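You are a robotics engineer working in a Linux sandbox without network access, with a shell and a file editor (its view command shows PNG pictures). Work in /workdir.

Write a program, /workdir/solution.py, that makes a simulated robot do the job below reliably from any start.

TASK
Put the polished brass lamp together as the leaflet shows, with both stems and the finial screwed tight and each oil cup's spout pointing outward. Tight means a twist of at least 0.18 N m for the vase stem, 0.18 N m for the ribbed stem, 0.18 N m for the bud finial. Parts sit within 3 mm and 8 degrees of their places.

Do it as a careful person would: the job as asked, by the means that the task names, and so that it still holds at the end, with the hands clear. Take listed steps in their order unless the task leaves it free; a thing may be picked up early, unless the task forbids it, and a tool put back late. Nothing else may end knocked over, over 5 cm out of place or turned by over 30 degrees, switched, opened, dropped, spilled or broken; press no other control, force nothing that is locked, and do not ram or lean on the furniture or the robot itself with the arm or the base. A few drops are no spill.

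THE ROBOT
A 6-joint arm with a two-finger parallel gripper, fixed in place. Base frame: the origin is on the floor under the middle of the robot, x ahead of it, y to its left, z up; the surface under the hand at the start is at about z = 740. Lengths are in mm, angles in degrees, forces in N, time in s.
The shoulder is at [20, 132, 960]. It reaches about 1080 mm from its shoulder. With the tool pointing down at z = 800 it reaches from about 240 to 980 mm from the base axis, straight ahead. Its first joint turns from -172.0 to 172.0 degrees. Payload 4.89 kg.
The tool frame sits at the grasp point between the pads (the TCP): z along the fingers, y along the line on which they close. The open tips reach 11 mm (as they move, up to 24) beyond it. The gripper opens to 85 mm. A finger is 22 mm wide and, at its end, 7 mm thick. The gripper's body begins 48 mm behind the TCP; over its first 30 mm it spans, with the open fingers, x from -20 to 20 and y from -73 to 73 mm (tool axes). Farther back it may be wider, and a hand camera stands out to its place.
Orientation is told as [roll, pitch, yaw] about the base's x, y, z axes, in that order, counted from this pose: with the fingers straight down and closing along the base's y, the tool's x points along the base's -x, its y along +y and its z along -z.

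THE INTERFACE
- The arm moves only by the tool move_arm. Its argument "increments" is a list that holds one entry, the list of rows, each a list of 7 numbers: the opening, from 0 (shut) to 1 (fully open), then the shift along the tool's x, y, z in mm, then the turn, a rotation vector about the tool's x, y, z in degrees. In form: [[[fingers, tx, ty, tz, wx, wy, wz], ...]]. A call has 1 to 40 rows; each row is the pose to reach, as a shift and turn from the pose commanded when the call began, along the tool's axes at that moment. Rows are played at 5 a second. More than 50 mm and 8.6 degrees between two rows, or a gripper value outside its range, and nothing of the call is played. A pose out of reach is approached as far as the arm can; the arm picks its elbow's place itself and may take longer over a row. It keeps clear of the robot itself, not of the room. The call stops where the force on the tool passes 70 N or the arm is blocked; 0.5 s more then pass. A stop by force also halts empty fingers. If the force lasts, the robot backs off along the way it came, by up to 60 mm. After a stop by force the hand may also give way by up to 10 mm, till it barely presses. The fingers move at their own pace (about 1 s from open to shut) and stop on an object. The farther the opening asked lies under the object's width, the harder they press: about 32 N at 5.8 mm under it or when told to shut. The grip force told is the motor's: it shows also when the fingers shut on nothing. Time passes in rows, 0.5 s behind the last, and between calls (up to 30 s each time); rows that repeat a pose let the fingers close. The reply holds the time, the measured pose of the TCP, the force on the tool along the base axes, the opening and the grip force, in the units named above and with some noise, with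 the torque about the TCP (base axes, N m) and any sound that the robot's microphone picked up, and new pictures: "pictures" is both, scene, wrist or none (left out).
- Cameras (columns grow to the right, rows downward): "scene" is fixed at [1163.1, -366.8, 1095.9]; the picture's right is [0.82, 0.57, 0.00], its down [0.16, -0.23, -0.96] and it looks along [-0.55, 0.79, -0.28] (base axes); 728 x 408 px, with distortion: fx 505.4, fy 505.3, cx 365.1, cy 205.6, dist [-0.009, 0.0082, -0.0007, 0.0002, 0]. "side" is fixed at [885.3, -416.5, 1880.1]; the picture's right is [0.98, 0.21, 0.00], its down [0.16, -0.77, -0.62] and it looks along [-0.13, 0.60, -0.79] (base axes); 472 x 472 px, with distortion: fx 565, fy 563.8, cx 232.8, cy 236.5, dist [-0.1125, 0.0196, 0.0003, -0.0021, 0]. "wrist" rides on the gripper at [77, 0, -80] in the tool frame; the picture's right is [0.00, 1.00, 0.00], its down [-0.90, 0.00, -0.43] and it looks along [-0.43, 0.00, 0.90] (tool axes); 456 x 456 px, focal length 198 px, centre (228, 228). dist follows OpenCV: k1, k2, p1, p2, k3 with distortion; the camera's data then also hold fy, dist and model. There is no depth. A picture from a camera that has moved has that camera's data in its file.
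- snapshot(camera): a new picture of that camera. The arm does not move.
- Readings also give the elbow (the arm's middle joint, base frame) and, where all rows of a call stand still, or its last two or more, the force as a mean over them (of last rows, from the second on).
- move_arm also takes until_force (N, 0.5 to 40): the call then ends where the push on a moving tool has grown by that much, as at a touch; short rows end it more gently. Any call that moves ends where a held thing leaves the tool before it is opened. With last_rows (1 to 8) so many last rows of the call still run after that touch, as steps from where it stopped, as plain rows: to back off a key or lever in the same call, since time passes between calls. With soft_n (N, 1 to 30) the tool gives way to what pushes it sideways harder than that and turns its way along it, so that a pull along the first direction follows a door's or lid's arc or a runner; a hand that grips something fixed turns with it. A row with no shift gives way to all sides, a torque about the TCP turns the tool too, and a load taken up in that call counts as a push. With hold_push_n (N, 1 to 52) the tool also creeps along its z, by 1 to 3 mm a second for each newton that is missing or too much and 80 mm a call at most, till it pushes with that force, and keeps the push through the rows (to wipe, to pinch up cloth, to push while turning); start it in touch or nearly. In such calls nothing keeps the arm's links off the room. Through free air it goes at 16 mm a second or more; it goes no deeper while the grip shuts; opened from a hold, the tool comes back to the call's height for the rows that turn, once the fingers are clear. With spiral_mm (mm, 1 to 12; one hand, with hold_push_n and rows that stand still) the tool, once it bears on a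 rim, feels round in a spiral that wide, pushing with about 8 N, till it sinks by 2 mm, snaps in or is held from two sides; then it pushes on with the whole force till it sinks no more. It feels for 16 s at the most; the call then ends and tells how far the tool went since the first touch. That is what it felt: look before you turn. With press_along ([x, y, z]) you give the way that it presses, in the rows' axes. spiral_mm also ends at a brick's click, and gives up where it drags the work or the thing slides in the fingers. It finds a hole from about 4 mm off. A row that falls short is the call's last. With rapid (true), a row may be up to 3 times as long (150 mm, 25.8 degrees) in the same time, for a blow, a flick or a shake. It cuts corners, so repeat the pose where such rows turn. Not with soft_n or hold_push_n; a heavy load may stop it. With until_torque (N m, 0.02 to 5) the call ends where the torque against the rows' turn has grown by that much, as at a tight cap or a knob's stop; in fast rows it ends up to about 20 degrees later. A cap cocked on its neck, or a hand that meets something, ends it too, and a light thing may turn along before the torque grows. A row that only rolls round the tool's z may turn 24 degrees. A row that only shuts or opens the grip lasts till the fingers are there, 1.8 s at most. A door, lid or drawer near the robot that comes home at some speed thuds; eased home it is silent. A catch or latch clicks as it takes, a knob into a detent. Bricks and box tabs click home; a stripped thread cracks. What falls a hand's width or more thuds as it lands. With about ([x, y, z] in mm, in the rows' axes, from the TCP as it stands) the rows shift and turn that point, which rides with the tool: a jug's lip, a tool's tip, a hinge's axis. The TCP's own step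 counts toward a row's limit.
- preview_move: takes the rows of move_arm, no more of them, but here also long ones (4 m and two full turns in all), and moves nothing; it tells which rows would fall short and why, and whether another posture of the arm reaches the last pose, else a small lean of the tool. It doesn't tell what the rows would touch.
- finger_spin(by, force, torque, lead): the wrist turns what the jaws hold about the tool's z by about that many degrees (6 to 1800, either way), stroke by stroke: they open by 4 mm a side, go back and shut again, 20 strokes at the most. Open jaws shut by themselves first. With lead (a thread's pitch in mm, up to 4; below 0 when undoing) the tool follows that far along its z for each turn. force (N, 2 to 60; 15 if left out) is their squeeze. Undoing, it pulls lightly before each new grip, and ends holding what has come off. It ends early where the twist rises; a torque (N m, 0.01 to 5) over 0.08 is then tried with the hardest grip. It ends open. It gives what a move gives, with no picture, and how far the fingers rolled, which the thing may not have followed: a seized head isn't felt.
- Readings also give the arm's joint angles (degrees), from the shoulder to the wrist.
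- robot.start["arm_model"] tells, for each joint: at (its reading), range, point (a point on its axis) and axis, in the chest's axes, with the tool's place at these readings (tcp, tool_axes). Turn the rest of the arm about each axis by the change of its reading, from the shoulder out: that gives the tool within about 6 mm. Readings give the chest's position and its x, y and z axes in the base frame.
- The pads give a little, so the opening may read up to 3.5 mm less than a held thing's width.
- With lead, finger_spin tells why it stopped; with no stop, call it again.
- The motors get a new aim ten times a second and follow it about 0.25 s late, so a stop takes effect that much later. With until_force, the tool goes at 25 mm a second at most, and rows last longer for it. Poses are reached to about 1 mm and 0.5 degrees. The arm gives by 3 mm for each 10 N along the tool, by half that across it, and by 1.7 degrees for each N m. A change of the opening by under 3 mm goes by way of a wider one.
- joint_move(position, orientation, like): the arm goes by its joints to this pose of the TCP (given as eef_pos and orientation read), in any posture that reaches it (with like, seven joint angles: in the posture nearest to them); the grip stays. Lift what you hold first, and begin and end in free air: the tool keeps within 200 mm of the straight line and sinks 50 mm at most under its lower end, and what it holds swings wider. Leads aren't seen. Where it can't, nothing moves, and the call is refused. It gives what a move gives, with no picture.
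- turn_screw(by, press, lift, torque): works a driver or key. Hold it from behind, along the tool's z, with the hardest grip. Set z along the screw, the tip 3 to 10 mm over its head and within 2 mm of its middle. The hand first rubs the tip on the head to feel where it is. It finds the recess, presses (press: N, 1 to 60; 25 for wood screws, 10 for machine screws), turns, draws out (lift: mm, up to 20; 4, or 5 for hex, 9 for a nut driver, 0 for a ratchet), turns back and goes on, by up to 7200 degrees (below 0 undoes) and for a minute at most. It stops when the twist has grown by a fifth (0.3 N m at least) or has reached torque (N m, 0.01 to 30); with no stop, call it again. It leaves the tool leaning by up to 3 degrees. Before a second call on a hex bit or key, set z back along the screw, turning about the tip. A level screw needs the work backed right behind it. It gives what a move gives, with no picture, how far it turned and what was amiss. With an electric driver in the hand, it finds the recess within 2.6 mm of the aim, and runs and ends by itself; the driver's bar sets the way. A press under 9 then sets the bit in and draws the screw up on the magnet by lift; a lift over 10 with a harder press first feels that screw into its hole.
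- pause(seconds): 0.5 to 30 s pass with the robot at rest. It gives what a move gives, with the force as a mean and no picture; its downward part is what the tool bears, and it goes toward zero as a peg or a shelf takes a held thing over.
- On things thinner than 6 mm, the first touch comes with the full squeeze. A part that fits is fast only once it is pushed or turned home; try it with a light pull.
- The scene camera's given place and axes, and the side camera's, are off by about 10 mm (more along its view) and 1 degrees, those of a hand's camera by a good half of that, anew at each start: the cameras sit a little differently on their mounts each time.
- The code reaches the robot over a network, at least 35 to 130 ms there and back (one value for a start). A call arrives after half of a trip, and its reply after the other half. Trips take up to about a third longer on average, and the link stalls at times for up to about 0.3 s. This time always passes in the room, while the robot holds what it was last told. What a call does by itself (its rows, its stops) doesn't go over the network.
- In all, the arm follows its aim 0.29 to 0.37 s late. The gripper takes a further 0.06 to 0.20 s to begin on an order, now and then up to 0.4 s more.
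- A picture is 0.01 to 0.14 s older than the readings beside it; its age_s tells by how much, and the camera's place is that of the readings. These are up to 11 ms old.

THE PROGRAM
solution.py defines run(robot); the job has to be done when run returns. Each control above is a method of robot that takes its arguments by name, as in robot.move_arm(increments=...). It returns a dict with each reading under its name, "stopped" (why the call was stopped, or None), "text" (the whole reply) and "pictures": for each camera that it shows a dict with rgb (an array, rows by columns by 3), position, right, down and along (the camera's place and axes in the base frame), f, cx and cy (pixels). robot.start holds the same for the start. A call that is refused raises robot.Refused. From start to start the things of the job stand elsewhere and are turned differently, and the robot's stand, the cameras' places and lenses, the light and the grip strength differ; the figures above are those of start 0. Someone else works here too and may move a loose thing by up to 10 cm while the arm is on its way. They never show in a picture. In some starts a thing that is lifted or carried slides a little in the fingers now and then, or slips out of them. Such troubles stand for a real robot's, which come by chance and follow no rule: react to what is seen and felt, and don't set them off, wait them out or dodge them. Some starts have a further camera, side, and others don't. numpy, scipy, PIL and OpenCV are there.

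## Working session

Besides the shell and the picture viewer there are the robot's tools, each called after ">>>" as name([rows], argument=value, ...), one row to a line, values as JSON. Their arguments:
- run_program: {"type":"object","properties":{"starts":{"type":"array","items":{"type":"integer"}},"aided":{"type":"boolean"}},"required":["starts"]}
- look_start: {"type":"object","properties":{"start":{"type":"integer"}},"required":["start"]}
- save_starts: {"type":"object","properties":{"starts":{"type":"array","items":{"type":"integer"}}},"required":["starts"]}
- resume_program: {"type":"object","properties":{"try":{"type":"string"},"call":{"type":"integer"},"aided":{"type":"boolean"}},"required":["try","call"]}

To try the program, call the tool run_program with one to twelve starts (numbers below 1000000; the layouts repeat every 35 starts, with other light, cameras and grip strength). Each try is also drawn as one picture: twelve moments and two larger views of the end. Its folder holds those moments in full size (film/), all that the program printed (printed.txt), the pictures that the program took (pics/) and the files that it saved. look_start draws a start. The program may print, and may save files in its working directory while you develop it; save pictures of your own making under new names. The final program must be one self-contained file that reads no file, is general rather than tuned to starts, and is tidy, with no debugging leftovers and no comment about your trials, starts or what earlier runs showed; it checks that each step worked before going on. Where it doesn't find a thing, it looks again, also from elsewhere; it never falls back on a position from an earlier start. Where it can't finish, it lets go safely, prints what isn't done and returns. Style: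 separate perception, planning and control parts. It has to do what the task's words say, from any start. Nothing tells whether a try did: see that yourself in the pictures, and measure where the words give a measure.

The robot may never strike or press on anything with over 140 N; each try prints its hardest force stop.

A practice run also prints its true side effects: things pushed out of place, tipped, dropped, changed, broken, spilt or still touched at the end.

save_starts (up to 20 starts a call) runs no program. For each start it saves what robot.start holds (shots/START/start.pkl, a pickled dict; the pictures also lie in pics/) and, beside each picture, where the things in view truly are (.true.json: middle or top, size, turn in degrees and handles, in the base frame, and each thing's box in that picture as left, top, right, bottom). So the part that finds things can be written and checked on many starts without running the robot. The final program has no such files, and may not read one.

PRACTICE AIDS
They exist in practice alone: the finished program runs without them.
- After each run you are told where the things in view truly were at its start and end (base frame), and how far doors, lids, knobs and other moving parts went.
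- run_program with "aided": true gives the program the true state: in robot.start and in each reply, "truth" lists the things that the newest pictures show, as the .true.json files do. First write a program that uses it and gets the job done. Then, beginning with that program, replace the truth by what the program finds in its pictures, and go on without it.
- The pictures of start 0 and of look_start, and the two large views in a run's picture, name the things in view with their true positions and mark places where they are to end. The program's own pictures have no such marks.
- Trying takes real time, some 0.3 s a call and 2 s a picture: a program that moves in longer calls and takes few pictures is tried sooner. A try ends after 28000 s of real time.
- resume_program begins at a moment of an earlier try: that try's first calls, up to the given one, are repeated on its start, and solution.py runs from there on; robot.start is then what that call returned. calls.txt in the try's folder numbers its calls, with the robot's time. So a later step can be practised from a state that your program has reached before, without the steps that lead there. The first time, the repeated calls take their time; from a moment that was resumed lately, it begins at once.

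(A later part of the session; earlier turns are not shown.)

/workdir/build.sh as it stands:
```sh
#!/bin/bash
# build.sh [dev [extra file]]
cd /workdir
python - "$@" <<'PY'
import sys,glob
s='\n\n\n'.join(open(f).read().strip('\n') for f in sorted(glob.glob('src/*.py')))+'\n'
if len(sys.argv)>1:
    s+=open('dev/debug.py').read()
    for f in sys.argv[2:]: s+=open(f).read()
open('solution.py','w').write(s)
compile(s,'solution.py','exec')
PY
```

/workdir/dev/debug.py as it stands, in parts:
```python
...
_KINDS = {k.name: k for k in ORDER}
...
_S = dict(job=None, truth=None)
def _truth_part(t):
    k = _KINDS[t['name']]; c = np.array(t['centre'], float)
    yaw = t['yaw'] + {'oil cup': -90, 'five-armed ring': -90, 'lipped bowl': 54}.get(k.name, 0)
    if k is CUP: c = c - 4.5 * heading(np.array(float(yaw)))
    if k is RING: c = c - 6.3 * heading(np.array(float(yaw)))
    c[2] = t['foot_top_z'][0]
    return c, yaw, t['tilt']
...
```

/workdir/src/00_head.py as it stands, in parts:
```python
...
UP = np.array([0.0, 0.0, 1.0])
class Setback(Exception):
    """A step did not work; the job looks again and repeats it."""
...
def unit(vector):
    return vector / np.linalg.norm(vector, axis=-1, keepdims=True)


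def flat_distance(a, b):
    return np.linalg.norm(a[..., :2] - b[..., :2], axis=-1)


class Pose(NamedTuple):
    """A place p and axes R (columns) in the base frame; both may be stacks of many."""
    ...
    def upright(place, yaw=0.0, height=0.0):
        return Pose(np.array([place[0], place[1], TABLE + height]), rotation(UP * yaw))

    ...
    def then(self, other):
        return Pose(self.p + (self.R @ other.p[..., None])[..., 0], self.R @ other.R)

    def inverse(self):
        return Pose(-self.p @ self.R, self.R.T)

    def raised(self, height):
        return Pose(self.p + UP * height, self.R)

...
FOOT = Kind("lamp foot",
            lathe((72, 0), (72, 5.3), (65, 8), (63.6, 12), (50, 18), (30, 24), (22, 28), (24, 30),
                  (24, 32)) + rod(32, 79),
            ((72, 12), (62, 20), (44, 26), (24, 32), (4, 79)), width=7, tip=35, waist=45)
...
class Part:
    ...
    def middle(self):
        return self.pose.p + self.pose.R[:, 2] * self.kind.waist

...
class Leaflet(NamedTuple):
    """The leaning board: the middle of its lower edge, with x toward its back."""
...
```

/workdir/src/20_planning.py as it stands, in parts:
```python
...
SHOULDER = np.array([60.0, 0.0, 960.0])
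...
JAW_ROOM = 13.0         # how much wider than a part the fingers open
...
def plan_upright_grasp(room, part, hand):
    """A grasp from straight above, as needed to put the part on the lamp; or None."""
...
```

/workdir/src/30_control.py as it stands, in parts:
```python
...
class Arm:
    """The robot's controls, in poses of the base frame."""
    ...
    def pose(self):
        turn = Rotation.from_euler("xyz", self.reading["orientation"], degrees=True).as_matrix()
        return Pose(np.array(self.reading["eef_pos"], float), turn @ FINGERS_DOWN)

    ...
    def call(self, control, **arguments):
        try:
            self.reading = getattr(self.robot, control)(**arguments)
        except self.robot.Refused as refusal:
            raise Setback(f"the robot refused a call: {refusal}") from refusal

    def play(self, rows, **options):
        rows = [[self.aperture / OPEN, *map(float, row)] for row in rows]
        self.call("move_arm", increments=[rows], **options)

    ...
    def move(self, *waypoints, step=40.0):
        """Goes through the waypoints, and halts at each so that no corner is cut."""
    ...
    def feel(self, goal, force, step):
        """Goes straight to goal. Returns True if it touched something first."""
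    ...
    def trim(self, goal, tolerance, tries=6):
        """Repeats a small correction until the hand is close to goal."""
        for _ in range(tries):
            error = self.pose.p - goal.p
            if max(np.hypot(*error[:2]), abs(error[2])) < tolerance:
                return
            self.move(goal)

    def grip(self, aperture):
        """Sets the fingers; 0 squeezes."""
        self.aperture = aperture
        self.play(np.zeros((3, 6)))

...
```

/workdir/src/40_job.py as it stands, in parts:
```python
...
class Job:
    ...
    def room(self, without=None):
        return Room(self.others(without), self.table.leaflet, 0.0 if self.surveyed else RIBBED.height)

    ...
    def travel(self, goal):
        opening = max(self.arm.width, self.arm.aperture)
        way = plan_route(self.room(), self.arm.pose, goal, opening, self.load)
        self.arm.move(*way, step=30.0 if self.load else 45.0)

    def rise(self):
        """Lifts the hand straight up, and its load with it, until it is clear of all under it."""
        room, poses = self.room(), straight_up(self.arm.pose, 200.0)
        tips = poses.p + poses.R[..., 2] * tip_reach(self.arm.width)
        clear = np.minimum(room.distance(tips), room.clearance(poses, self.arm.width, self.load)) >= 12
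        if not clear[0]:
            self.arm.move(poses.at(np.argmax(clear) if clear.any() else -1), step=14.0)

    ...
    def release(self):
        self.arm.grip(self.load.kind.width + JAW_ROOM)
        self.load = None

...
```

>>> run_program(starts=[0], aided=true)

```text
start 0: the program ran to its end; ended at 1255 s after 478 calls; force stops 0; side effects: none; picture: runs/013_start0/film.png
truly, at the start (base frame, mm): lamp foot middle [693.0, 515.0, 779.0], turned -37.0 degrees; drip plate middle [486.0, 378.0, 751.0], turned -39.0 degrees; large bead middle [357.0, 483.0, 747.0], turned 135.0 degrees; five-armed ring middle [593.0, 689.0, 751.0], turned 130.0 degrees; oil cup middle [730.0, 311.0, 754.0], turned -155.0 degrees; oil cup middle [1020.0, 155.0, 754.0], turned -33.0 degrees; oil cup middle [894.0, 91.0, 754.0], turned -30.0 degrees; oil cup middle [622.0, 188.0, 754.0], turned -152.0 degrees; oil cup middle [618.0, 312.0, 754.0], turned 20.0 degrees; lipped bowl middle [893.0, 506.0, 752.0], turned -49.0 degrees; small bead middle [775.0, 230.0, 746.0], turned 118.0 degrees; vase stem middle [516.0, 791.0, 781.0], turned 56.0 degrees; ribbed stem middle [442.0, 733.0, 785.0], turned 121.0 degrees; bud finial middle [677.0, 252.0, 761.0], turned -149.0 degrees
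truly, at the end (base frame, mm): lamp foot middle [691.0, 512.0, 779.0], turned -37.0 degrees; drip plate middle [691.0, 512.0, 783.0], turned -42.0 degrees; large bead middle [690.0, 512.0, 801.0], turned 115.0 degrees; five-armed ring middle [697.0, 512.0, 870.0], turned 84.0 degrees; oil cup middle [721.0, 577.0, 879.0], turned 148.0 degrees; oil cup middle [706.0, 445.0, 879.0], turned 12.0 degrees; oil cup middle [630.0, 478.0, 879.0], turned -61.0 degrees; oil cup middle [639.0, 560.0, 879.0], turned -134.0 degrees; oil cup middle [761.0, 505.0, 879.0], turned 82.0 degrees; lipped bowl middle [691.0, 513.0, 938.0], turned -60.0 degrees; small bead middle [618.0, 306.0, 755.0], turned 155.0 degrees; vase stem middle [691.0, 512.0, 850.0], turned -82.0 degrees; ribbed stem middle [691.0, 512.0, 926.0], turned 76.0 degrees; bud finial middle [677.0, 252.0, 761.0], turned -149.0 degrees; leaflet middle [923.0, 702.0, 873.0], turned -45.0 degrees
stopped in row 20: it sank and bears again, or is held from two sides; the commanded pose is now the measured one
      [1109.4] held w 21.3 z 186.0 err [ 0.83 -0.05 -0.  ] yaw 2.5 tilt 0
[1109.4]   inserted [-1.49 -2.61 -0.  ] err [ 0.83 -0.05 -0.  ] yaw 2.5 tilt 0
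      [1111.0] held w 35.9 z 186.0 err [ 0.83 -0.05 -0.  ] yaw 3.5 tilt 0
[1119.1] located small bead [776.09 230.5  740.  ] support 1.00/357 err [1.09 0.5  0.  ] yaw 0.0 tilt 0
[1131.2]   grip w 30.3 tilt 0 gap 30.4 roll -2 hover support 0.86/201 [0.94 0.34 0.  ]
      [1132.8] held w 30.3 z 11.7 err [ 1.    0.52 -0.3 ] yaw 0.0 tilt 0
      [1137.9] held w 30.3 z 244.6 err [1.02 0.3  4.6 ] yaw 0.0 tilt 0
      [1139.4] held w 30.3 z 235.1 err [0.66 0.22 4.1 ] yaw 0.0 tilt 0
      [1140.6] held w 30.3 z 235.1 err [0.53 0.3  4.1 ] yaw 0.0 tilt 0
      [1141.9] held w 30.3 z 234.9 err [1.21 0.35 3.9 ] yaw 0.0 tilt 0
      [1143.1] held w 30.3 z 234.8 err [1.18 0.47 3.8 ] yaw 0.0 tilt 0
      [1144.4] held w 30.3 z 234.9 err [1.18 0.48 3.9 ] yaw 0.0 tilt 0
      [1145.6] held w 30.3 z 234.8 err [1.18 0.58 3.8 ] yaw 0.0 tilt 0
      [1146.9] held w 30.3 z 234.6 err [1.34 0.76 4.6 ] yaw 0.0 tilt 1
      [1153.3] move_arm [691.4, 512.8, 979.8] w 30.3 F [-0.2, -0.5, 0.8] mean force: [-0.11, -0.94, 3.77] | the tool went since the first touch: [-1.9, -2.9, -20.7] | stopped in row 20: it sank and bears again, or is held from two sides; the commanded pose is now the measured one
      [1153.3] held w 30.3 z 214.1 err [0.7  0.65 4.12] yaw 0.0 tilt 1
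      [1157.9] move_arm [691.0, 511.4, 979.9] w 30.3 F [1.1, 1.1, 0.8] mean force: [-0.53, -0.98, 5.23] | the tool went since the first touch: [-0.4, -1.5, 0.1] | stopped in row 20: it sank and bears again, or is held from two sides; the commanded pose is now the measured one
      [1157.9] held w 30.3 z 214.2 err [0.45 0.44 4.22] yaw 0.0 tilt 1
Looking again: the small bead did not go down to its seat
      [1159.6] held w 30.3 z 245.3 err [0.75 0.34 4.32] yaw 0.0 tilt 1
      [1162.9] move_arm [523.2, 441.4, 933.3] w 0.0 F [0.3, -0.2, -1.9] heard: thud | stopped in row 14: the held thing left the tool; the commanded pose is now the measured one
      [1162.9] held w 0.0 z 167.6 err [-78.92 125.21 172.6 ] yaw 0.0 tilt 92
Looking again: stopped in row 14: the held thing left the tool; the commanded pose is now the measured one
Looking again: not found: small bead
Looking again: not found: small bead
Not done: small bead, bud finial
cpu 51 sim 1255.2 setbacks 6
```

```bash
cd /workdir; cut -c1-260 runs/013_start0/printed.txt | tail -n +16
```

```text
     five-armed ring [587.54 685.23 740.  ] err [-0.63  0.28  0.  ] yaw 0.1 tilt 0
[99.1] located lamp foot [693.32 515.55 740.  ] support 1.00/596 err [0.32 0.55 0.  ] yaw 0.0 tilt 0
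[106.0] located oil cup [1021.99  159.65  740.  ] support 1.00/173 err [-0.47  0.88  0.  ] yaw 0.1 tilt 0
[125.3]   grip w 43.7 tilt 20 gap 43.6 roll 157 hover support 0.92/176 [ 0.35 -0.37  0.  ]
      [127.0] held w 43.7 z 11.8 err [ 0.16  0.02 -0.2 ] yaw 0.0 tilt 0
      [129.9] held w 43.7 z 18.5 err [-0.31 -0.71 -0.52] yaw -0.4 tilt 0
      [133.3] held w 43.7 z 0.1 err [0.21 0.05 0.14] yaw -0.4 tilt 0
      [135.0] held w 57.6 z -1.0 err [ 0.11  0.15 -0.96] yaw -0.4 tilt 0
[136.5]   set down [882.25 220.06 740.  ] err [0.21 0.05 0.  ] yaw -0.4 tilt 0
[141.8] located lipped bowl [892.72 507.23 740.  ] support 0.79/313 err [-0.28  1.23  0.  ] yaw 0.4 tilt 0
[161.2]   grip w 21.9 tilt 20 gap 36.3 roll -165 hover support 1.00/206 [0.31 0.44 0.  ]
      [162.9] held w 21.9 z 13.1 err [-1.23 -0.19  0.1 ] yaw 0.4 tilt 0
      [166.0] held w 21.9 z 19.4 err [-1.19  0.51  0.43] yaw -0.4 tilt 0
      [169.9] move_arm [833.9, 320.3, 774.2] w 21.9 F [-0.5, 0.2, -0.6] stopped in row 15: the force on the tool changed by as much as was asked; the commanded pose now lies on the row's line, as far along as the tool got
      [169.9] held w 21.9 z 0.0 err [-0.77  0.24  0.  ] yaw -0.4 tilt 0
      [171.3] held w 35.1 z -0.1 err [-0.77  0.24 -0.1 ] yaw -0.4 tilt 0
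[172.8]   set down [840.23 320.24 740.  ] err [-0.77  0.24  0.  ] yaw -0.4 tilt 0
[181.0] located vase stem [515.7  791.82 740.  ] support 0.99/154 err [-0.3   0.82  0.  ] yaw 0.0 tilt 0
[205.3]   grip w 35.8 tilt 34 gap 13.7 roll 116 hover support 0.92/124 [ 0.4  -1.01  0.  ]
      [207.0] held w 35.8 z 12.4 err [-0.19  1.18  0.4 ] yaw 0.0 tilt 0
      [215.7] held w 35.5 z 40.9 err [-4.43 10.46  8.85] yaw 0.0 tilt 18
      [218.2] held w 35.5 z 19.3 err [1.1  0.64 3.29] yaw 0.0 tilt 1
      [221.6] move_arm [352.6, 776.6, 771.4] w 35.5 F [0.1, -0.1, -2.3] stopped in row 15: the force on the tool changed by as much as was asked; the commanded pose now lies on the row's line, as far along as the tool got
      [221.6] held w 35.5 z 2.7 err [0.62 1.03 2.69] yaw 0.0 tilt 1
      [223.3] held w 49.6 z 2.6 err [1.72 1.03 2.59] yaw 0.0 tilt 0
[225.5]   set down [358.62 780.03 740.  ] err [1.62 1.03 0.  ] yaw 0.0 tilt 0
[231.3] located drip plate [485.08 378.72 740.  ] support 1.00/302 err [-0.92  0.72  0.  ] yaw 0.0 tilt 0
[245.4]   grip w 28.6 tilt 0 gap 35.5 roll -2 hover support 1.00/304 [0.34 0.22 0.  ]
      [247.0] held w 28.6 z 12.7 err [ 0.43 -0.04 -0.3 ] yaw 0.0 tilt 0
      [249.0] move_arm [494.0, 382.9, 863.2] w 0.0 F [0.6, 0.1, -1.0] stopped in row 7: the held thing left the tool; the commanded pose is now the measured one
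      [249.0] held w 0.0 z 92.1 err [ 7.88  4.83 92.1 ] yaw 0.0 tilt 0
Looking again: stopped in row 7: the held thing left the tool; the commanded pose is now the measured one
[286.9] survey done, 37 pictures, leaflet [853.45 626.53 740.  ] 46
     oil cup [882.25 220.06 740.  ] err [0.21 0.05 0.  ] yaw -0.4 tilt 0
     lipped bowl [840.23 320.24 740.  ] err [-0.77  0.24  0.  ] yaw -0.4 tilt 0
     vase stem [358.62 780.03 740.  ] err [1.62 1.03 0.  ] yaw 0.0 tilt 0
     drip plate [485.23 378.51 740.  ] err [-0.77  0.51  0.  ] yaw 0.0 tilt 0
[289.7] located drip plate [485.41 378.51 740.  ] support 1.00/297 err [-0.59  0.51  0.  ] yaw 0.0 tilt 0
[308.4]   grip w 28.6 tilt 0 gap 35.5 roll -2 hover support 1.00/293 [0.27 0.29 0.  ]
      [310.0] held w 28.6 z 12.4 err [0.46 0.32 0.4 ] yaw 0.0 tilt 0
      [313.9] held w 28.6 z 91.7 err [-0.04  0.62 -0.3 ] yaw 0.0 tilt 0
      [315.4] held w 28.6 z 82.0 err [ 0.36 -0.18 -0.  ] yaw 0.0 tilt 0
      [324.1] move_arm [692.4, 513.0, 802.4] w 28.6 F [-0.1, 0.3, -1.9] mean force: [-0.23, -0.64, -1.55] | the tool went since the first touch: [-0.7, -2.1, 0.0] | stopped in row 20: it sank and bears again, or is held from two sides; the commanded pose is no
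      [324.1] held w 28.6 z 31.8 err [ 0.16  0.5  -0.19] yaw 0.0 tilt 0
[324.1]   inserted [-0.16 -2.05 -0.19] err [ 0.16  0.5  -0.19] yaw 0.0 tilt 0
      [325.8] held w 43.0 z 31.8 err [ 0.16  0.6  -0.19] yaw 0.0 tilt 0
[333.0] located large bead [357.74 484.09 740.  ] support 0.97/487 err [0.74 1.09 0.  ] yaw 0.0 tilt 0
[343.7]   grip w 43.9 tilt 0 gap 31.4 roll 5 hover support 0.73/261 [0.14 0.94 0.  ]
      [345.4] held w 43.9 z 11.8 err [ 1.19  0.54 -0.2 ] yaw 0.0 tilt 0
      [349.9] held w 43.9 z 92.6 err [ 0.61  0.52 -0.4 ] yaw 0.0 tilt 0
      [351.3] held w 43.9 z 83.2 err [ 1.1  -0.21  0.2 ] yaw 0.0 tilt 0
      [352.6] held w 43.9 z 81.2 err [1.26 0.25 0.2 ] yaw 0.0 tilt 0
      [353.8] held w 43.9 z 81.4 err [ 1.26 -0.12  0.4 ] yaw 0.0 tilt 0
      [355.1] held w 43.9 z 82.2 err [ 0.95 -0.14  0.2 ] yaw 0.0 tilt 0
      [362.1] move_arm [693.1, 513.5, 818.6] w 43.9 F [0.7, 0.2, -2.3] mean force: [0.17, -0.68, 1.82] | the tool went since the first touch: [-0.3, -1.6, 0.2] | stopped in row 20: it sank and bears again, or is held from two sides; the commanded pose is now t
      [362.1] held w 43.9 z 54.1 err [ 1.61 -0.18  0.1 ] yaw 0.0 tilt 0
[362.1]   inserted [ 0.29 -1.73  0.1 ] err [ 1.61 -0.18  0.1 ] yaw 0.0 tilt 0
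      [363.7] held w 56.1 z 54.3 err [ 1.51 -0.08  0.3 ] yaw 0.0 tilt 0
[371.1] located vase stem [357.36 780.56 740.  ] support 0.99/111 err [0.36 1.56 0.  ] yaw 0.0 tilt 0
[383.2]   grip w 35.8 tilt 0 gap 16.9 roll -0 hover support 0.93/190 [-0.25 -0.21  0.  ]
      [384.9] held w 35.8 z 12.5 err [0.3  1.18 0.5 ] yaw 0.0 tilt 0
      [390.8] held w 35.5 z 92.5 err [0.81 0.35 0.5 ] yaw 0.0 tilt 0
      [392.3] held w 35.5 z 82.6 err [0.75 0.36 0.6 ] yaw 0.0 tilt 0
      [393.6] held w 35.5 z 81.2 err [1.34 0.59 1.2 ] yaw 0.0 tilt 0
      [394.8] held w 35.5 z 81.2 err [0.41 0.25 1.2 ] yaw 0.0 tilt 0
      [396.0] held w 35.5 z 82.3 err [1.05 0.06 1.3 ] yaw 0.0 tilt 0
      [397.3] held w 35.5 z 82.3 err [0.34 0.49 1.3 ] yaw 0.0 tilt 0
      [405.6] move_arm [692.6, 513.4, 850.0] w 35.5 F [0.0, -0.6, -2.0] mean force: [1.01, -0.04, 2.38] | the tool went since the first touch: [-1.3, -1.6, 0.0] | stopped in row 20: it sank and bears again, or is held from two sides; the commanded pose is now 
      [405.6] held w 35.5 z 74.8 err [0.7  0.38 0.8 ] yaw 0.0 tilt 0
[405.6]   inserted [-0.62 -2.17  5.8 ] err [0.7  0.38 0.8 ] yaw 0.0 tilt 0
      [471.7] finger_spin [692.0, 512.7, 846.0] w 54.6 F [0.4, 0.5, -0.5] mean force: [-0.03, -0.15, -0.05] | fingers rolled: 1050.0 | strokes: 7
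      [528.9] finger_spin [692.3, 512.5, 844.3] w 53.9 F [0.4, 0.2, -0.4] mean force: [-0.03, 0.21, 0.05] | fingers rolled: 420.0 | strokes: 6 | stopped: the twist at the wrist rose to the torque asked for
TIGHT vase stem 1470.0 0.01 0.255
[554.5] located five-armed ring [587.67 685.3  740.  ] support 0.67/605 err [-0.51  0.35  0.  ] yaw -0.3 tilt 0
[569.9]   grip w 27.5 tilt 0 gap 36.9 roll -7 hover support 0.72/511 [0.59 0.94 0.  ]
      [571.5] held w 0.2 z 12.9 err [ 1.6  -1.24 12.9 ] yaw 0.7 tilt 0
      [572.3] move_arm [587.4, 685.3, 786.6] w 0.2 F [-0.3, -0.9, -0.8] stopped in row 1: the held thing left the tool; the commanded pose is now the measured one
      [572.3] held w 0.2 z 13.7 err [ 1.4  -1.34 13.7 ] yaw 0.7 tilt 0
Looking again: stopped in row 1: the held thing left the tool; the commanded pose is now the measured one
[610.2] survey done, 53 pictures, leaflet [853.45 626.53 740.  ] 46
     five-armed ring [586.21 688.26 740.  ] err [0.11 1.23 0.  ] yaw -0.6 tilt 0
[614.7] located five-armed ring [585.78 687.85 740.  ] support 0.93/546 err [-0.33  0.82  0.  ] yaw -0.5 tilt 0
[632.6]   grip w 27.8 tilt 0 gap 36.9 roll 4 hover support 0.73/527 [0.69 0.75 0.  ]
      [634.2] held w 27.8 z 11.4 err [0.58 1.03 0.4 ] yaw -0.5 tilt 0
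      [638.5] held w 27.8 z 164.2 err [ 0.64 -0.21  0.2 ] yaw 0.1 tilt 0
      [640.0] held w 27.8 z 154.2 err [ 0.64 -0.21  0.2 ] yaw -0.4 tilt 0
      [641.2] held w 27.8 z 154.2 err [ 0.54 -0.51  0.2 ] yaw -0.4 tilt 0
      [642.5] held w 27.8 z 154.3 err [ 0.94 -0.21  0.3 ] yaw -0.4 tilt 0
      [643.7] held w 27.8 z 154.3 err [ 0.94 -0.21  0.3 ] yaw -0.4 tilt 0
      [645.0] held w 27.8 z 153.2 err [ 0.88 -0.66  1.2 ] yaw -0.4 tilt 0
      [646.2] held w 27.8 z 154.1 err [ 1.29 -0.15  1.1 ] yaw -0.4 tilt 0
      [652.5] move_arm [692.4, 513.4, 891.4] w 27.8 F [-0.1, -0.8, -2.2] mean force: [-0.48, -0.38, -0.24] | the tool went since the first touch: [0.0, -2.1, -31.9] | stopped in row 20: it sank and bears again, or is held from two sides; the commanded pose is 
      [652.5] held w 27.8 z 118.9 err [ 0.18 -0.59  0.9 ] yaw -0.4 tilt 0
[652.5]   inserted [-0.4  -2.48 -0.1 ] err [ 0.18 -0.59  0.9 ] yaw -0.4 tilt 0
      [654.2] held w 40.2 z 118.9 err [ 0.18  0.41 -0.1 ] yaw -0.4 tilt 0
[661.2] located ribbed stem [442.17 733.68 740.  ] support 1.00/98 err [0.17 0.68 0.  ] yaw 0.0 tilt 0
[674.0]   grip w 27.9 tilt 0 gap 49.5 roll 3 hover support 0.93/175 [0.11 0.41 0.  ]
      [675.6] held w 27.9 z 11.9 err [ 0.55  0.09 -0.1 ] yaw 0.0 tilt 0
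      [681.0] held w 27.9 z 163.2 err [0.88 0.13 0.2 ] yaw 0.0 tilt 0
      [682.5] held w 27.9 z 154.4 err [ 0.77 -0.21  0.4 ] yaw 0.0 tilt 0
      [683.7] held w 27.9 z 154.7 err [1.04 0.43 0.7 ] yaw 0.0 tilt 0
      [685.0] held w 27.9 z 153.7 err [ 1.08  0.53 -0.3 ] yaw 0.0 tilt 0
      [692.6] move_arm [692.9, 513.0, 930.9] w 27.3 F [-0.1, 0.0, 0.6] mean force: [0.28, -0.28, 3.06] | the tool went since the first touch: [-0.4, -2.6, -5.0] | stopped in row 20: it sank and bears again, or is held from two sides; the commanded pose is now 
      [692.6] held w 27.3 z 145.9 err [ 0.95 -0.06 -0.1 ] yaw 0.0 tilt 0
[692.6]   inserted [-0.37 -2.61  4.9 ] err [ 0.95 -0.06 -0.1 ] yaw 0.0 tilt 0
      [756.8] finger_spin [692.3, 512.6, 927.3] w 41.9 F [0.8, 0.9, -0.6] mean force: [0.01, 0.21, -0.06] | fingers rolled: 1050.0 | strokes: 7
      [802.7] finger_spin [692.1, 512.4, 926.5] w 41.9 F [0.1, 0.2, -0.3] mean force: [0.1, 0.04, 0.08] | fingers rolled: 409.0 | strokes: 5 | stopped: the twist at the wrist rose to the torque asked for
TIGHT ribbed stem 1459.0 0.011666666666666667 0.23124999999999996
[828.6]   ring support 0.77/224 [ -1.55  -1.5  119.  ] err [-0.98  1.28  0.  ] yaw -0.1 tilt 0
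[832.8] located oil cup [881.46 221.35 740.  ] support 1.00/176 err [-0.58  1.34  0.  ] yaw -0.2 tilt 0
[843.6]   grip w 43.5 tilt 0 gap 30.0 roll -57 hover support 1.00/167 [0.69 0.52 0.  ]
      [845.2] held w 43.5 z 11.6 err [-0.21  0.75 -0.4 ] yaw -0.2 tilt 0
      [849.7] held w 43.5 z 149.1 err [-0.15  0.63  0.1 ] yaw 0.1 tilt 0
      [851.4] held w 43.5 z 136.3 err [-0.13  0.36  0.3 ] yaw 0.1 tilt 0
      [852.6] held w 43.5 z 136.9 err [-0.25  0.18 -0.1 ] yaw -0.4 tilt 0
      [861.4] move_arm [704.9, 450.3, 901.3] w 43.5 F [-0.8, -2.0, 0.9] mean force: [0.52, -1.28, 4.47] | the tool went since the first touch: [0.6, 0.5, 0.0] | stopped in row 20: it sank and bears again, or is held from two sides; the commanded pose is now th
      [861.4] held w 43.5 z 124.9 err [-0.57  0.58  0.9 ] yaw -0.4 tilt 1
[861.4]   inserted [ 0.34  0.76 -0.1 ] err [-0.57  0.58  0.9 ] yaw -0.4 tilt 1
      [863.0] held w 57.4 z 125.0 err [-0.64  1.47  0.  ] yaw -0.4 tilt 0
CUP 0.9787234042553191 94 [0.26 1.19 0.  ] -0.7087855560336322
[876.0] located oil cup [895.45  96.38 740.  ] support 1.00/178 err [-0.8   1.48  0.  ] yaw 0.2 tilt 0
[885.7]   grip w 43.4 tilt 0 gap 43.5 roll -63 hover support 1.00/164 [0.84 0.42 0.  ]
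      [887.4] held w 43.4 z 12.0 err [ 0.27  0.44 -0.  ] yaw 0.2 tilt 0
      [894.1] held w 43.4 z 148.2 err [0.73 0.49 0.2 ] yaw -0.0 tilt 0
      [895.5] held w 43.4 z 135.7 err [0.33 0.19 0.7 ] yaw -0.0 tilt 0
      [896.8] held w 43.4 z 137.0 err [ 0.83  0.69 -0.  ] yaw -0.0 tilt 0
      [898.0] held w 43.4 z 136.7 err [-0.14  0.54  0.7 ] yaw -0.5 tilt 0
      [916.3] move_arm [634.7, 480.5, 900.7] w 43.4 F [0.6, -1.4, 3.2] mean force: [0.56, -0.72, 4.56] | the tool went since the first touch: [0.0, -1.4, -0.4]
      [916.3] held w 43.4 z 124.8 err [ 0.53 -0.21  0.8 ] yaw -0.1 tilt 1
[916.3]   inserted [ 0.52 -2.26 -0.2 ] err [ 0.53 -0.21  0.8 ] yaw -0.1 tilt 1
      [918.4] held w 57.0 z 124.8 err [ 0.58 -0.26 -0.2 ] yaw -1.1 tilt 0
CUP 1.0 95 [ 0.07 -1.33  0.  ] -0.0933243849465839
[929.9] located oil cup [624.36 185.35 740.  ] support 1.00/183 err [0.25 1.33 0.  ] yaw 0.2 tilt 0
[939.7]   grip w 43.6 tilt 0 gap 27.9 roll 67 hover support 0.97/166 [ 0.57 -0.84  0.  ]
      [941.3] held w 43.6 z 11.5 err [-0.94  0.99  0.5 ] yaw 0.2 tilt 0
      [948.0] held w 43.6 z 147.5 err [-0.87  0.15  0.5 ] yaw 0.2 tilt 1
      [949.5] held w 43.6 z 138.7 err [-1.34  0.76 -0.3 ] yaw -0.3 tilt 0
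      [950.8] held w 43.6 z 136.5 err [-1.07  0.85  0.5 ] yaw 0.2 tilt 1
      [952.0] held w 43.6 z 137.4 err [-1.04  0.46  0.4 ] yaw -0.3 tilt 0
      [956.5] move_arm [642.3, 558.4, 901.7] w 43.6 F [0.2, -0.5, 1.0] mean force: [-0.41, -0.6, 3.3] | the tool went since the first touch: [-1.4, -1.1, -8.8] | stopped in row 20: it sank and bears again, or is held from two sides; the commanded pose is now t
      [956.5] held w 43.6 z 124.9 err [-0.79  0.08  0.91] yaw -0.3 tilt 1
[956.5]   inserted [-2.08 -1.14 -0.09] err [-0.79  0.08  0.91] yaw -0.3 tilt 1
      [958.0] held w 57.0 z 124.9 err [-0.74  1.23 -0.09] yaw 0.7 tilt 0
CUP 1.0 92 [-1.4  -1.04  0.  ] -0.5833743797132627
[968.9] located oil cup [616.45 316.81 740.  ] support 1.00/176 err [-0.02  0.58  0.  ] yaw 0.6 tilt 0
[985.6]   grip w 43.6 tilt 0 gap 43.1 roll -93 hover support 0.97/162 [-0.32  0.83  0.  ]
      [987.2] held w 43.6 z 11.7 err [-0.03  0.16  0.7 ] yaw 0.6 tilt 0
      [993.1] held w 43.6 z 148.7 err [-0.93  0.5   0.7 ] yaw 0.5 tilt 0
      [994.6] held w 43.6 z 137.0 err [-0.62 -0.29  0.  ] yaw 1.0 tilt 0
      [995.8] held w 43.6 z 137.2 err [-1.02  0.41  0.2 ] yaw 1.0 tilt 0
      [1002.1] move_arm [755.5, 505.1, 901.2] w 43.6 F [-0.1, 0.6, 0.6] mean force: [-0.89, -0.3, 3.85] | the tool went since the first touch: [-0.9, -1.0, 0.1] | stopped in row 20: it sank and bears again, or is held from two sides; the commanded pose is now 
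      [1002.1] held w 43.6 z 124.8 err [-0.18 -0.37 -0.19] yaw 1.0 tilt 1
[1002.1]   inserted [-0.9  -0.62 -0.19] err [-0.18 -0.37 -0.19] yaw 1.0 tilt 1
      [1003.8] held w 57.2 z 124.8 err [-0.29 -0.44 -0.19] yaw 1.0 tilt 0
CUP 1.0 86 [-0.67  0.66  0.  ] -0.5917959584473067
[1016.7] located oil cup [732.08 307.83 740.  ] support 1.00/177 err [0.18 0.91 0.  ] yaw 0.3 tilt 0
[1030.3]   grip w 43.4 tilt 0 gap 17.5 roll 71 hover support 0.94/164 [ 0.17 -0.72  0.  ]
      [1032.0] held w 43.4 z 12.1 err [-0.33  1.23  0.1 ] yaw 0.3 tilt 0
      [1040.6] held w 43.4 z 149.4 err [-0.09  0.54  0.4 ] yaw 0.8 tilt 0
      [1042.3] held w 43.4 z 134.9 err [ 0.01  1.04 -0.1 ] yaw 0.8 tilt 0
      [1043.5] held w 43.4 z 137.3 err [0.77 1.52 0.3 ] yaw 0.8 tilt 0
      [1044.8] held w 43.4 z 136.8 err [ 0.2   1.15 -0.2 ] yaw 0.3 tilt 0
      [1046.0] held w 43.4 z 136.9 err [0.33 1.19 0.9 ] yaw 0.8 tilt 0
      [1047.3] held w 43.4 z 137.5 err [0.19 0.48 0.5 ] yaw 0.8 tilt 0
      [1048.6] held w 43.4 z 136.9 err [ 0.89  0.78 -0.1 ] yaw 0.8 tilt 0
      [1049.8] held w 43.4 z 136.6 err [0.36 1.33 0.6 ] yaw 0.3 tilt 0
      [1058.4] move_arm [716.2, 570.6, 902.2] w 43.0 F [0.5, -0.3, 1.0] mean force: [-0.98, 0.38, 4.2] | the tool went since the first touch: [-3.5, -3.8, 1.1] | stopped in row 20: it sank and bears again, or is held from two sides; the commanded pose is now t
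      [1058.4] held w 43.0 z 126.1 err [-0.44 -1.65  3.1 ] yaw 2.2 tilt 10
[1058.4]   inserted [-3.26 -3.47  1.1 ] err [-0.44 -1.65  3.1 ] yaw 2.2 tilt 10
      [1060.3] held w 57.2 z 126.1 err [-2.1  -2.94  1.1 ] yaw 7.2 tilt 0
CUP 1.0 76 [-1.53  0.51  0.  ] -6.9511303038896415
[1071.8] located lipped bowl [841.04 321.   740.  ] support 0.81/311 err [0.04 1.   0.  ] yaw -0.4 tilt 0
[1089.8]   grip w 21.3 tilt 0 gap 37.1 roll 3 hover support 1.00/234 [-0.16  0.29  0.  ]
      [1091.5] held w 21.3 z 11.6 err [-0.5  -0.19  0.6 ] yaw 0.6 tilt 0
      [1096.4] held w 21.3 z 244.3 err [-0.19  0.25  0.3 ] yaw 0.6 tilt 0
      [1097.8] held w 21.3 z 235.0 err [ 0.01 -0.45 -0.  ] yaw 0.1 tilt 0
      [1099.1] held w 21.3 z 233.4 err [ 0.11 -0.45  0.4 ] yaw 0.1 tilt 0
      [1100.3] held w 21.3 z 233.9 err [ 0.11 -0.45 -0.1 ] yaw 0.6 tilt 0
      [1109.4] move_arm [691.8, 513.0, 959.0] w 21.3 F [0.8, -0.2, 0.6] mean force: [0.09, 0.01, 1.37] | the tool went since the first touch: [-1.6, -2.8, -45.0] | stopped in row 20: it sank and bears again, or is held from two sides; the commanded pose is now
      [1109.4] held w 21.3 z 186.0 err [ 0.83 -0.05 -0.  ] yaw 2.5 tilt 0
[1109.4]   inserted [-1.49 -2.61 -0.  ] err [ 0.83 -0.05 -0.  ] yaw 2.5 tilt 0
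      [1111.0] held w 35.9 z 186.0 err [ 0.83 -0.05 -0.  ] yaw 3.5 tilt 0
[1119.1] located small bead [776.09 230.5  740.  ] support 1.00/357 err [1.09 0.5  0.  ] yaw 0.0 tilt 0
[1131.2]   grip w 30.3 tilt 0 gap 30.4 roll -2 hover support 0.86/201 [0.94 0.34 0.  ]
      [1132.8] held w 30.3 z 11.7 err [ 1.    0.52 -0.3 ] yaw 0.0 tilt 0
      [1137.9] held w 30.3 z 244.6 err [1.02 0.3  4.6 ] yaw 0.0 tilt 0
      [1139.4] held w 30.3 z 235.1 err [0.66 0.22 4.1 ] yaw 0.0 tilt 0
      [1140.6] held w 30.3 z 235.1 err [0.53 0.3  4.1 ] yaw 0.0 tilt 0
      [1141.9] held w 30.3 z 234.9 err [1.21 0.35 3.9 ] yaw 0.0 tilt 0
      [1143.1] held w 30.3 z 234.8 err [1.18 0.47 3.8 ] yaw 0.0 tilt 0
      [1144.4] held w 30.3 z 234.9 err [1.18 0.48 3.9 ] yaw 0.0 tilt 0
      [1145.6] held w 30.3 z 234.8 err [1.18 0.58 3.8 ] yaw 0.0 tilt 0
      [1146.9] held w 30.3 z 234.6 err [1.34 0.76 4.6 ] yaw 0.0 tilt 1
      [1153.3] move_arm [691.4, 512.8, 979.8] w 30.3 F [-0.2, -0.5, 0.8] mean force: [-0.11, -0.94, 3.77] | the tool went since the first touch: [-1.9, -2.9, -20.7] | stopped in row 20: it sank and bears again, or is held from two sides; the commanded pose is 
      [1153.3] held w 30.3 z 214.1 err [0.7  0.65 4.12] yaw 0.0 tilt 1
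      [1157.9] move_arm [691.0, 511.4, 979.9] w 30.3 F [1.1, 1.1, 0.8] mean force: [-0.53, -0.98, 5.23] | the tool went since the first touch: [-0.4, -1.5, 0.1] | stopped in row 20: it sank and bears again, or is held from two sides; the commanded pose is now 
      [1157.9] held w 30.3 z 214.2 err [0.45 0.44 4.22] yaw 0.0 tilt 1
Looking again: the small bead did not go down to its seat
      [1159.6] held w 30.3 z 245.3 err [0.75 0.34 4.32] yaw 0.0 tilt 1
      [1162.9] move_arm [523.2, 441.4, 933.3] w 0.0 F [0.3, -0.2, -1.9] heard: thud | stopped in row 14: the held thing left the tool; the commanded pose is now the measured one
      [1162.9] held w 0.0 z 167.6 err [-78.92 125.21 172.6 ] yaw 0.0 tilt 92
Looking again: stopped in row 14: the held thing left the tool; the commanded pose is now the measured one
Looking again: not found: small bead
Looking again: not found: small bead
Not done: small bead, bud finial
cpu 51 sim 1255.2 setbacks 6
```

View /workdir/runs/013_start0/film.png

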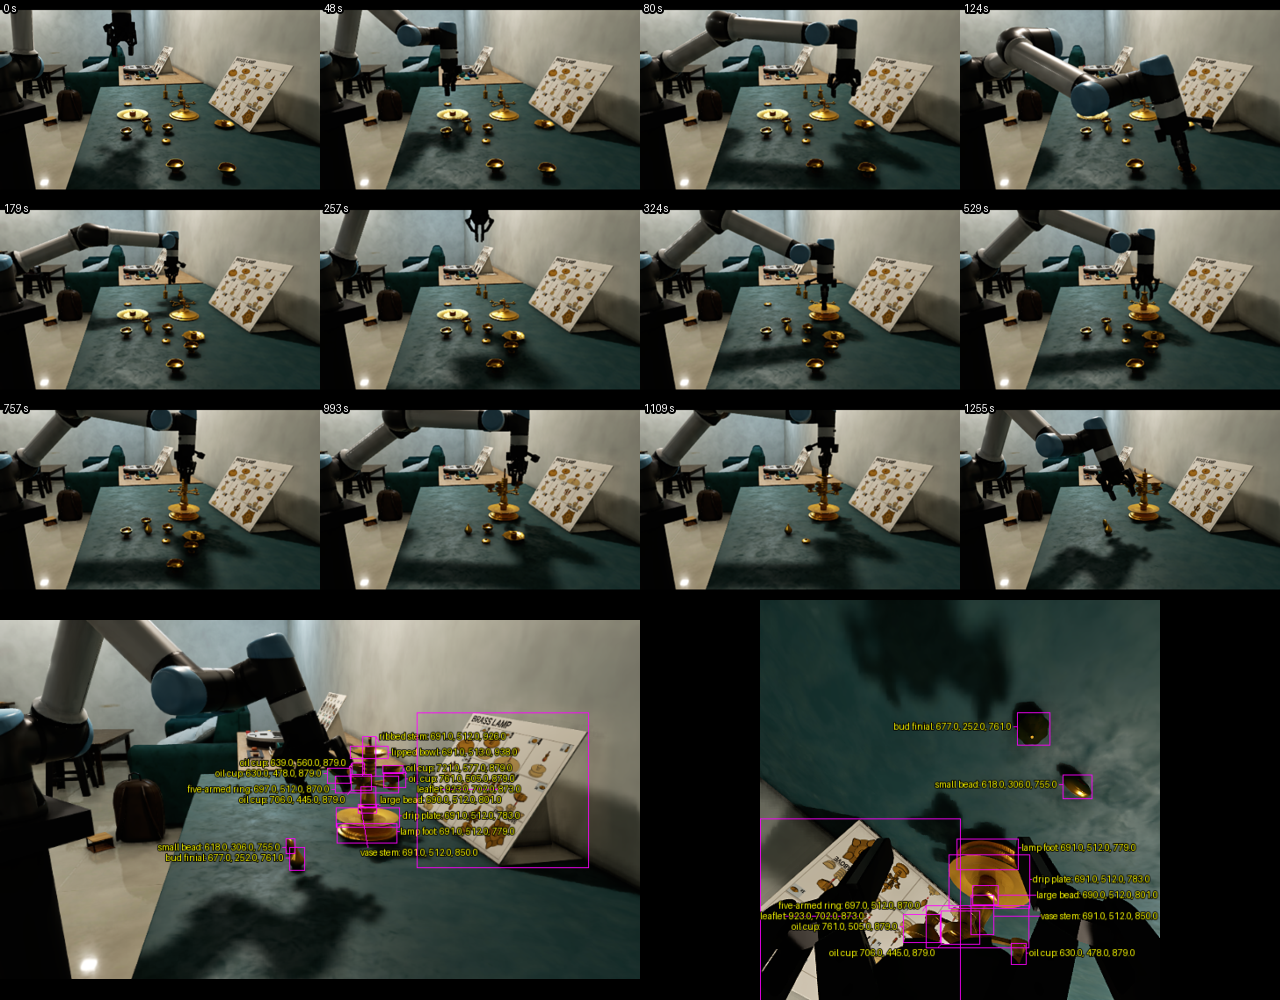

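```bash
cd /workdir && cat > dev/x_drop.py <<'EOF'
def _all_truth(job):
    r = job.arm.robot.snapshot(camera='scene'); _S['truth'] = r['truth']; return r['truth']
def _experiment(robot):
    job = Job(robot); arm = job.arm
    job.table.leaflet = Leaflet(Pose.upright(np.array([852.5, 627.5]), 46)); job.surveyed = True
    _all_truth(job)
    rng = np.random.default_rng(1)
    def parts():
        out = []
        for t in arm.reading['truth']:
            if t['name'] in _KINDS:
                c, yaw, tilt = _truth_part(t); p = Part(_KINDS[t['name']], Pose.upright(c, yaw)); p.tilt = tilt; out.append(p)
        return out
    arm.grip(60)
    for n in range(45):
        job.loose = parts()
        ok = [(p, g) for p in job.loose if p.tilt < 4 and p.kind is not FOOT and p.pose.p[2] > 700
              for g in [plan_upright_grasp(job.room(p), p, arm.pose)] if g and flat_distance(p.pose.p, SHOULDER) < 830]
        kinds = list({p.kind.name for p, g in ok}); kinds.sort(); name = kinds[rng.integers(len(kinds))]
        part, grasp = [x for x in ok if x[0].kind.name == name][0]
        try:
            arm.grip(part.kind.width + JAW_ROOM); job.travel(grasp.pose.raised(grasp.lift)); arm.feel(grasp.pose, 4, 4); arm.trim(grasp.pose, .8); arm.grip(0.)
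            if abs(arm.width - part.kind.width) > 4: print(n, name, 'missed', arm.width); arm.grip(85); job.rise(); continue
            held = arm.pose.inverse().then(part.pose); job.load = Part(part.kind, Pose(held.p * [1, 0, 1], held.R)); job.loose.remove(part)
            H = (110, 170, 240)[n % 3]; t0 = arm.reading['t']; p0 = arm.pose; line = []
            d = unit((SHOULDER - p0.p) * [1, 1, 0] if flat_distance(p0.p, SHOULDER) > 640 else (p0.p - SHOULDER) * [1, 1, 0]) * 140
            path = [(UP * 10, 5), (UP * 30, 20), (UP * 70, 20), (UP * H, 30), (UP * H + d / 2, 30), (UP * H + d, 30), None, (UP * H + d / 2, 30), (UP * H, 30), (UP * 70, 30), (UP * 8, 20)]
            def note():
                T = [t for t in arm.reading['truth'] if t['name'] == name]
                t = min(T, key=lambda t: np.linalg.norm(np.array(t['centre']) - job.held().middle()))
                return t, f"{arm.reading['t']-t0:.0f}s:{job.held().pose.p[2]-t['foot_top_z'][0]:.0f}" + (f"/{t['tilt']}" if t['tilt'] > 1 else '')
            try:
                for w in path:
                    if w is None: arm.play(np.zeros((15, 6)))
                    else: arm.move(Pose(p0.p + w[0], p0.R), step=w[1])
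                    line.append(note()[1])
                    if arm.width < 3: raise Setback('empty')
                arm.feel(p0.raised(-1), 3, 2)
                print(n, name, H, ' '.join(line))
            except Setback as s:
                arm.play(np.zeros((8, 6))); t, _ = note()
                print(n, name, H, ' '.join(line), 'DROP at', arm.pose.p - p0.p, 'landed', np.array(t['centre'][:2]) - job.held().pose.p[:2], t['centre'][2], 'tilt', t['tilt'])
            job.release(); job.loose = parts(); arm.move(arm.pose.raised(max(0, 870 - arm.pose.p[2])))
        except Setback as s:
            print(n, name, 'setback', s); job.load = None; arm.grip(85); job.rise()
def _dev_setup():
    global _run, _extra
    _run = _experiment
    Arm.call = Arm.call.__closure__[[c.cell_contents.__name__ if callable(c.cell_contents) else '' for c in Arm.call.__closure__].index('call')].cell_contents
EOF
./build.sh dev dev/x_drop.py
```

```text
(no output)
```

>>> run_program(starts=[0], aided=true)

```text
start 0: the program ran to its end; ended at 1594 s after 835 calls; force stops 0; side effects: none; picture: runs/014_start0/film.png
truly, at the start (base frame, mm): lamp foot middle [693.0, 515.0, 779.0], turned -37.0 degrees; drip plate middle [486.0, 378.0, 751.0], turned -39.0 degrees; large bead middle [357.0, 483.0, 747.0], turned 135.0 degrees; five-armed ring middle [593.0, 689.0, 751.0], turned 130.0 degrees; oil cup middle [730.0, 311.0, 754.0], turned -155.0 degrees; oil cup middle [1020.0, 155.0, 754.0], turned -33.0 degrees; oil cup middle [894.0, 91.0, 754.0], turned -30.0 degrees; oil cup middle [622.0, 188.0, 754.0], turned -152.0 degrees; oil cup middle [618.0, 312.0, 754.0], turned 20.0 degrees; lipped bowl middle [893.0, 506.0, 752.0], turned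 -49.0 degrees; small bead middle [775.0, 230.0, 746.0], turned 118.0 degrees; vase stem middle [516.0, 791.0, 781.0], turned 56.0 degrees; ribbed stem middle [442.0, 733.0, 785.0], turned 121.0 degrees; bud finial middle [677.0, 252.0, 761.0], turned -149.0 degrees
truly, at the end (base frame, mm): lamp foot middle [693.0, 515.0, 779.0], turned -37.0 degrees; drip plate middle [483.0, 376.0, 751.0], turned -42.0 degrees; large bead middle [325.0, 507.0, 747.0], turned 139.0 degrees; five-armed ring middle [593.0, 689.0, 751.0], turned 130.0 degrees; oil cup middle [732.0, 312.0, 754.0], turned -156.0 degrees; oil cup middle [1020.0, 155.0, 754.0], turned -33.0 degrees; oil cup middle [894.0, 91.0, 754.0], turned -30.0 degrees; oil cup middle [622.0, 188.0, 754.0], turned -152.0 degrees; oil cup middle [618.0, 312.0, 754.0], turned 20.0 degrees; lipped bowl middle [893.0, 506.0, 752.0], turned -49.0 degrees; small bead middle [766.0, 284.0, 746.0], turned -97.0 degrees; vase stem middle [516.0, 791.0, 781.0], turned 56.0 degrees; ribbed stem middle [440.0, 733.0, 785.0], turned 125.0 degrees; bud finial middle [680.0, 255.0, 761.0], turned -160.0 degrees
 9s:0 13s:0 15s:1 16s:0 18s:0 20s:1
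16 oil cup 170 2s:-0 3s:1 5s:0 6s:1 8s:1 10s:0 13s:0 15s:-0 17s:-0 18s:1 20s:-0
17 oil cup 240 2s:-0 3s:0 5s:-0 7s:0 8s:-1 10s:-0 14s:-0 15s:-1 17s:0 19s:-0 21s:1
18 bud finial 110 2s:-0 3s:0 4s:-0 6s:0 8s:0 9s:-0 13s:-0 15s:0 16s:0 18s:-0 20s:-0
19 bud finial 170 2s:0 3s:-0 4s:-0 6s:0 8s:0 9s:1 13s:1 15s:1 16s:0 18s:1 20s:1
20 small bead 240 2s:-0 3s:1 5s:-0 7s:-0 8s:-0 10s:0 14s:1 15s:-0 17s:0 19s:2 21s:2
21 ribbed stem 110 2s:-0 3s:0 5s:-0 6s:-0 8s:0 10s:0 13s:0 15s:1 16s:-0 18s:-1 20s:-0
22 small bead 170 2s:-1 3s:1 4s:0 DROP at [ -1.1  -0.3 170.4] landed [-9.9  54.31] 746.0 tilt 180
23 large bead 240 2s:-1 3s:-0 4s:0 7s:-0 8s:0 10s:-0 14s:-0 15s:-0 17s:-1 19s:-0 21s:-1
24 ribbed stem 110 2s:-0 3s:-0 5s:0 6s:0 8s:1 9s:1 13s:1 15s:-0 16s:1 18s:-0 20s:0
25 drip plate 170 2s:0 3s:0 5s:0 6s:0 8s:0 10s:-0 13s:-0 15s:-0 17s:0 18s:0 20s:-0
26 large bead 240 2s:0 3s:0 5s:-0 7s:0 9s:0 10s:0 14s:0 16s:-0 17s:1 20s:1 21s:-0
27 oil cup 110 2s:-0 3s:-0 5s:-0 6s:-0 8s:0 9s:0 13s:-0 15s:0 16s:0 18s:-0 20s:-0
28 bud finial 170 2s:-0 3s:-0 5s:-0 7s:0 8s:0 10s:-0 14s:-0 15s:0 17s:0 19s:-0 21s:-0
29 drip plate 240 2s:-0 3s:-0 5s:-0 7s:2 9s:1 10s:-0 14s:-0 16s:-0 17s:0 20s:-0 21s:-0
30 bud finial 110 2s:0 3s:-0 5s:1 6s:-0 8s:-0 10s:-0 13s:-0 15s:-0 16s:0 18s:-0 20s:-0
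31 large bead 170 2s:-1 3s:-0 4s:-0 6s:-0 8s:-0 10s:-0 13s:0 15s:-0 17s:-0 18s:-0 20s:-0
32 ribbed stem 240 2s:-0 3s:3 4s:3 7s:3 9s:2 10s:3 14s:3 16s:3 17s:3 19s:2 21s:3
33 bud finial 110 2s:-0 3s:-1 5s:-0 6s:0 8s:0 9s:-0 13s:-0 15s:-0 16s:-0 18s:-0 20s:-0
34 drip plate 170 2s:0 3s:-0 4s:0 6s:1 8s:0 10s:-0 13s:1 15s:0 17s:-0 18s:1 20s:-0
35 large bead 240 2s:0 3s:0 4s:-0 7s:-0 8s:0 10s:0 14s:0 15s:0 17s:0 19s:0 21s:0
36 ribbed stem 110 2s:0 3s:0 4s:0 6s:1 8s:1 9s:1 13s:1 15s:-0 16s:0 18s:1 20s:0
37 drip plate 170 2s:0 3s:0 4s:0 6s:0 8s:-0 10s:-0 13s:-0 15s:-0 17s:0 18s:-0 20s:0
38 large bead 240 2s:0 3s:0 5s:-0 7s:1 9s:0 10s:0 14s:0 16s:1 17s:1 19s:-0 21s:-0
39 drip plate 110 2s:-0 3s:-0 5s:1 6s:-0 8s:1 9s:-0 13s:-0 15s:0 16s:0 18s:1 20s:0
40 bud finial 170 2s:-0 3s:0 5s:-0 7s:-0 8s:0 10s:1 14s:1 16s:0 17s:0 19s:0 21s:1
41 oil cup 240 2s:-0 3s:1 5s:0 7s:1 9s:0 10s:-0 14s:-0 16s:-0 17s:0 20s:0 21s:-0
42 bud finial 110 2s:0 3s:0 5s:0 6s:1 8s:0 9s:0 13s:0 15s:0 16s:1 18s:0 20s:0
43 drip plate 170 2s:1 3s:-0 5s:-0 6s:0 8s:8 10s:7 13s:7 15s:7 17s:8 18s:7 20s:7
44 large bead 240 2s:1 3s:-0 DROP at [-0.2  0.  69. ] landed [-24.12  27.22] 747.0 tilt 0
cpu 11 sim 1593.6 setbacks 0
```

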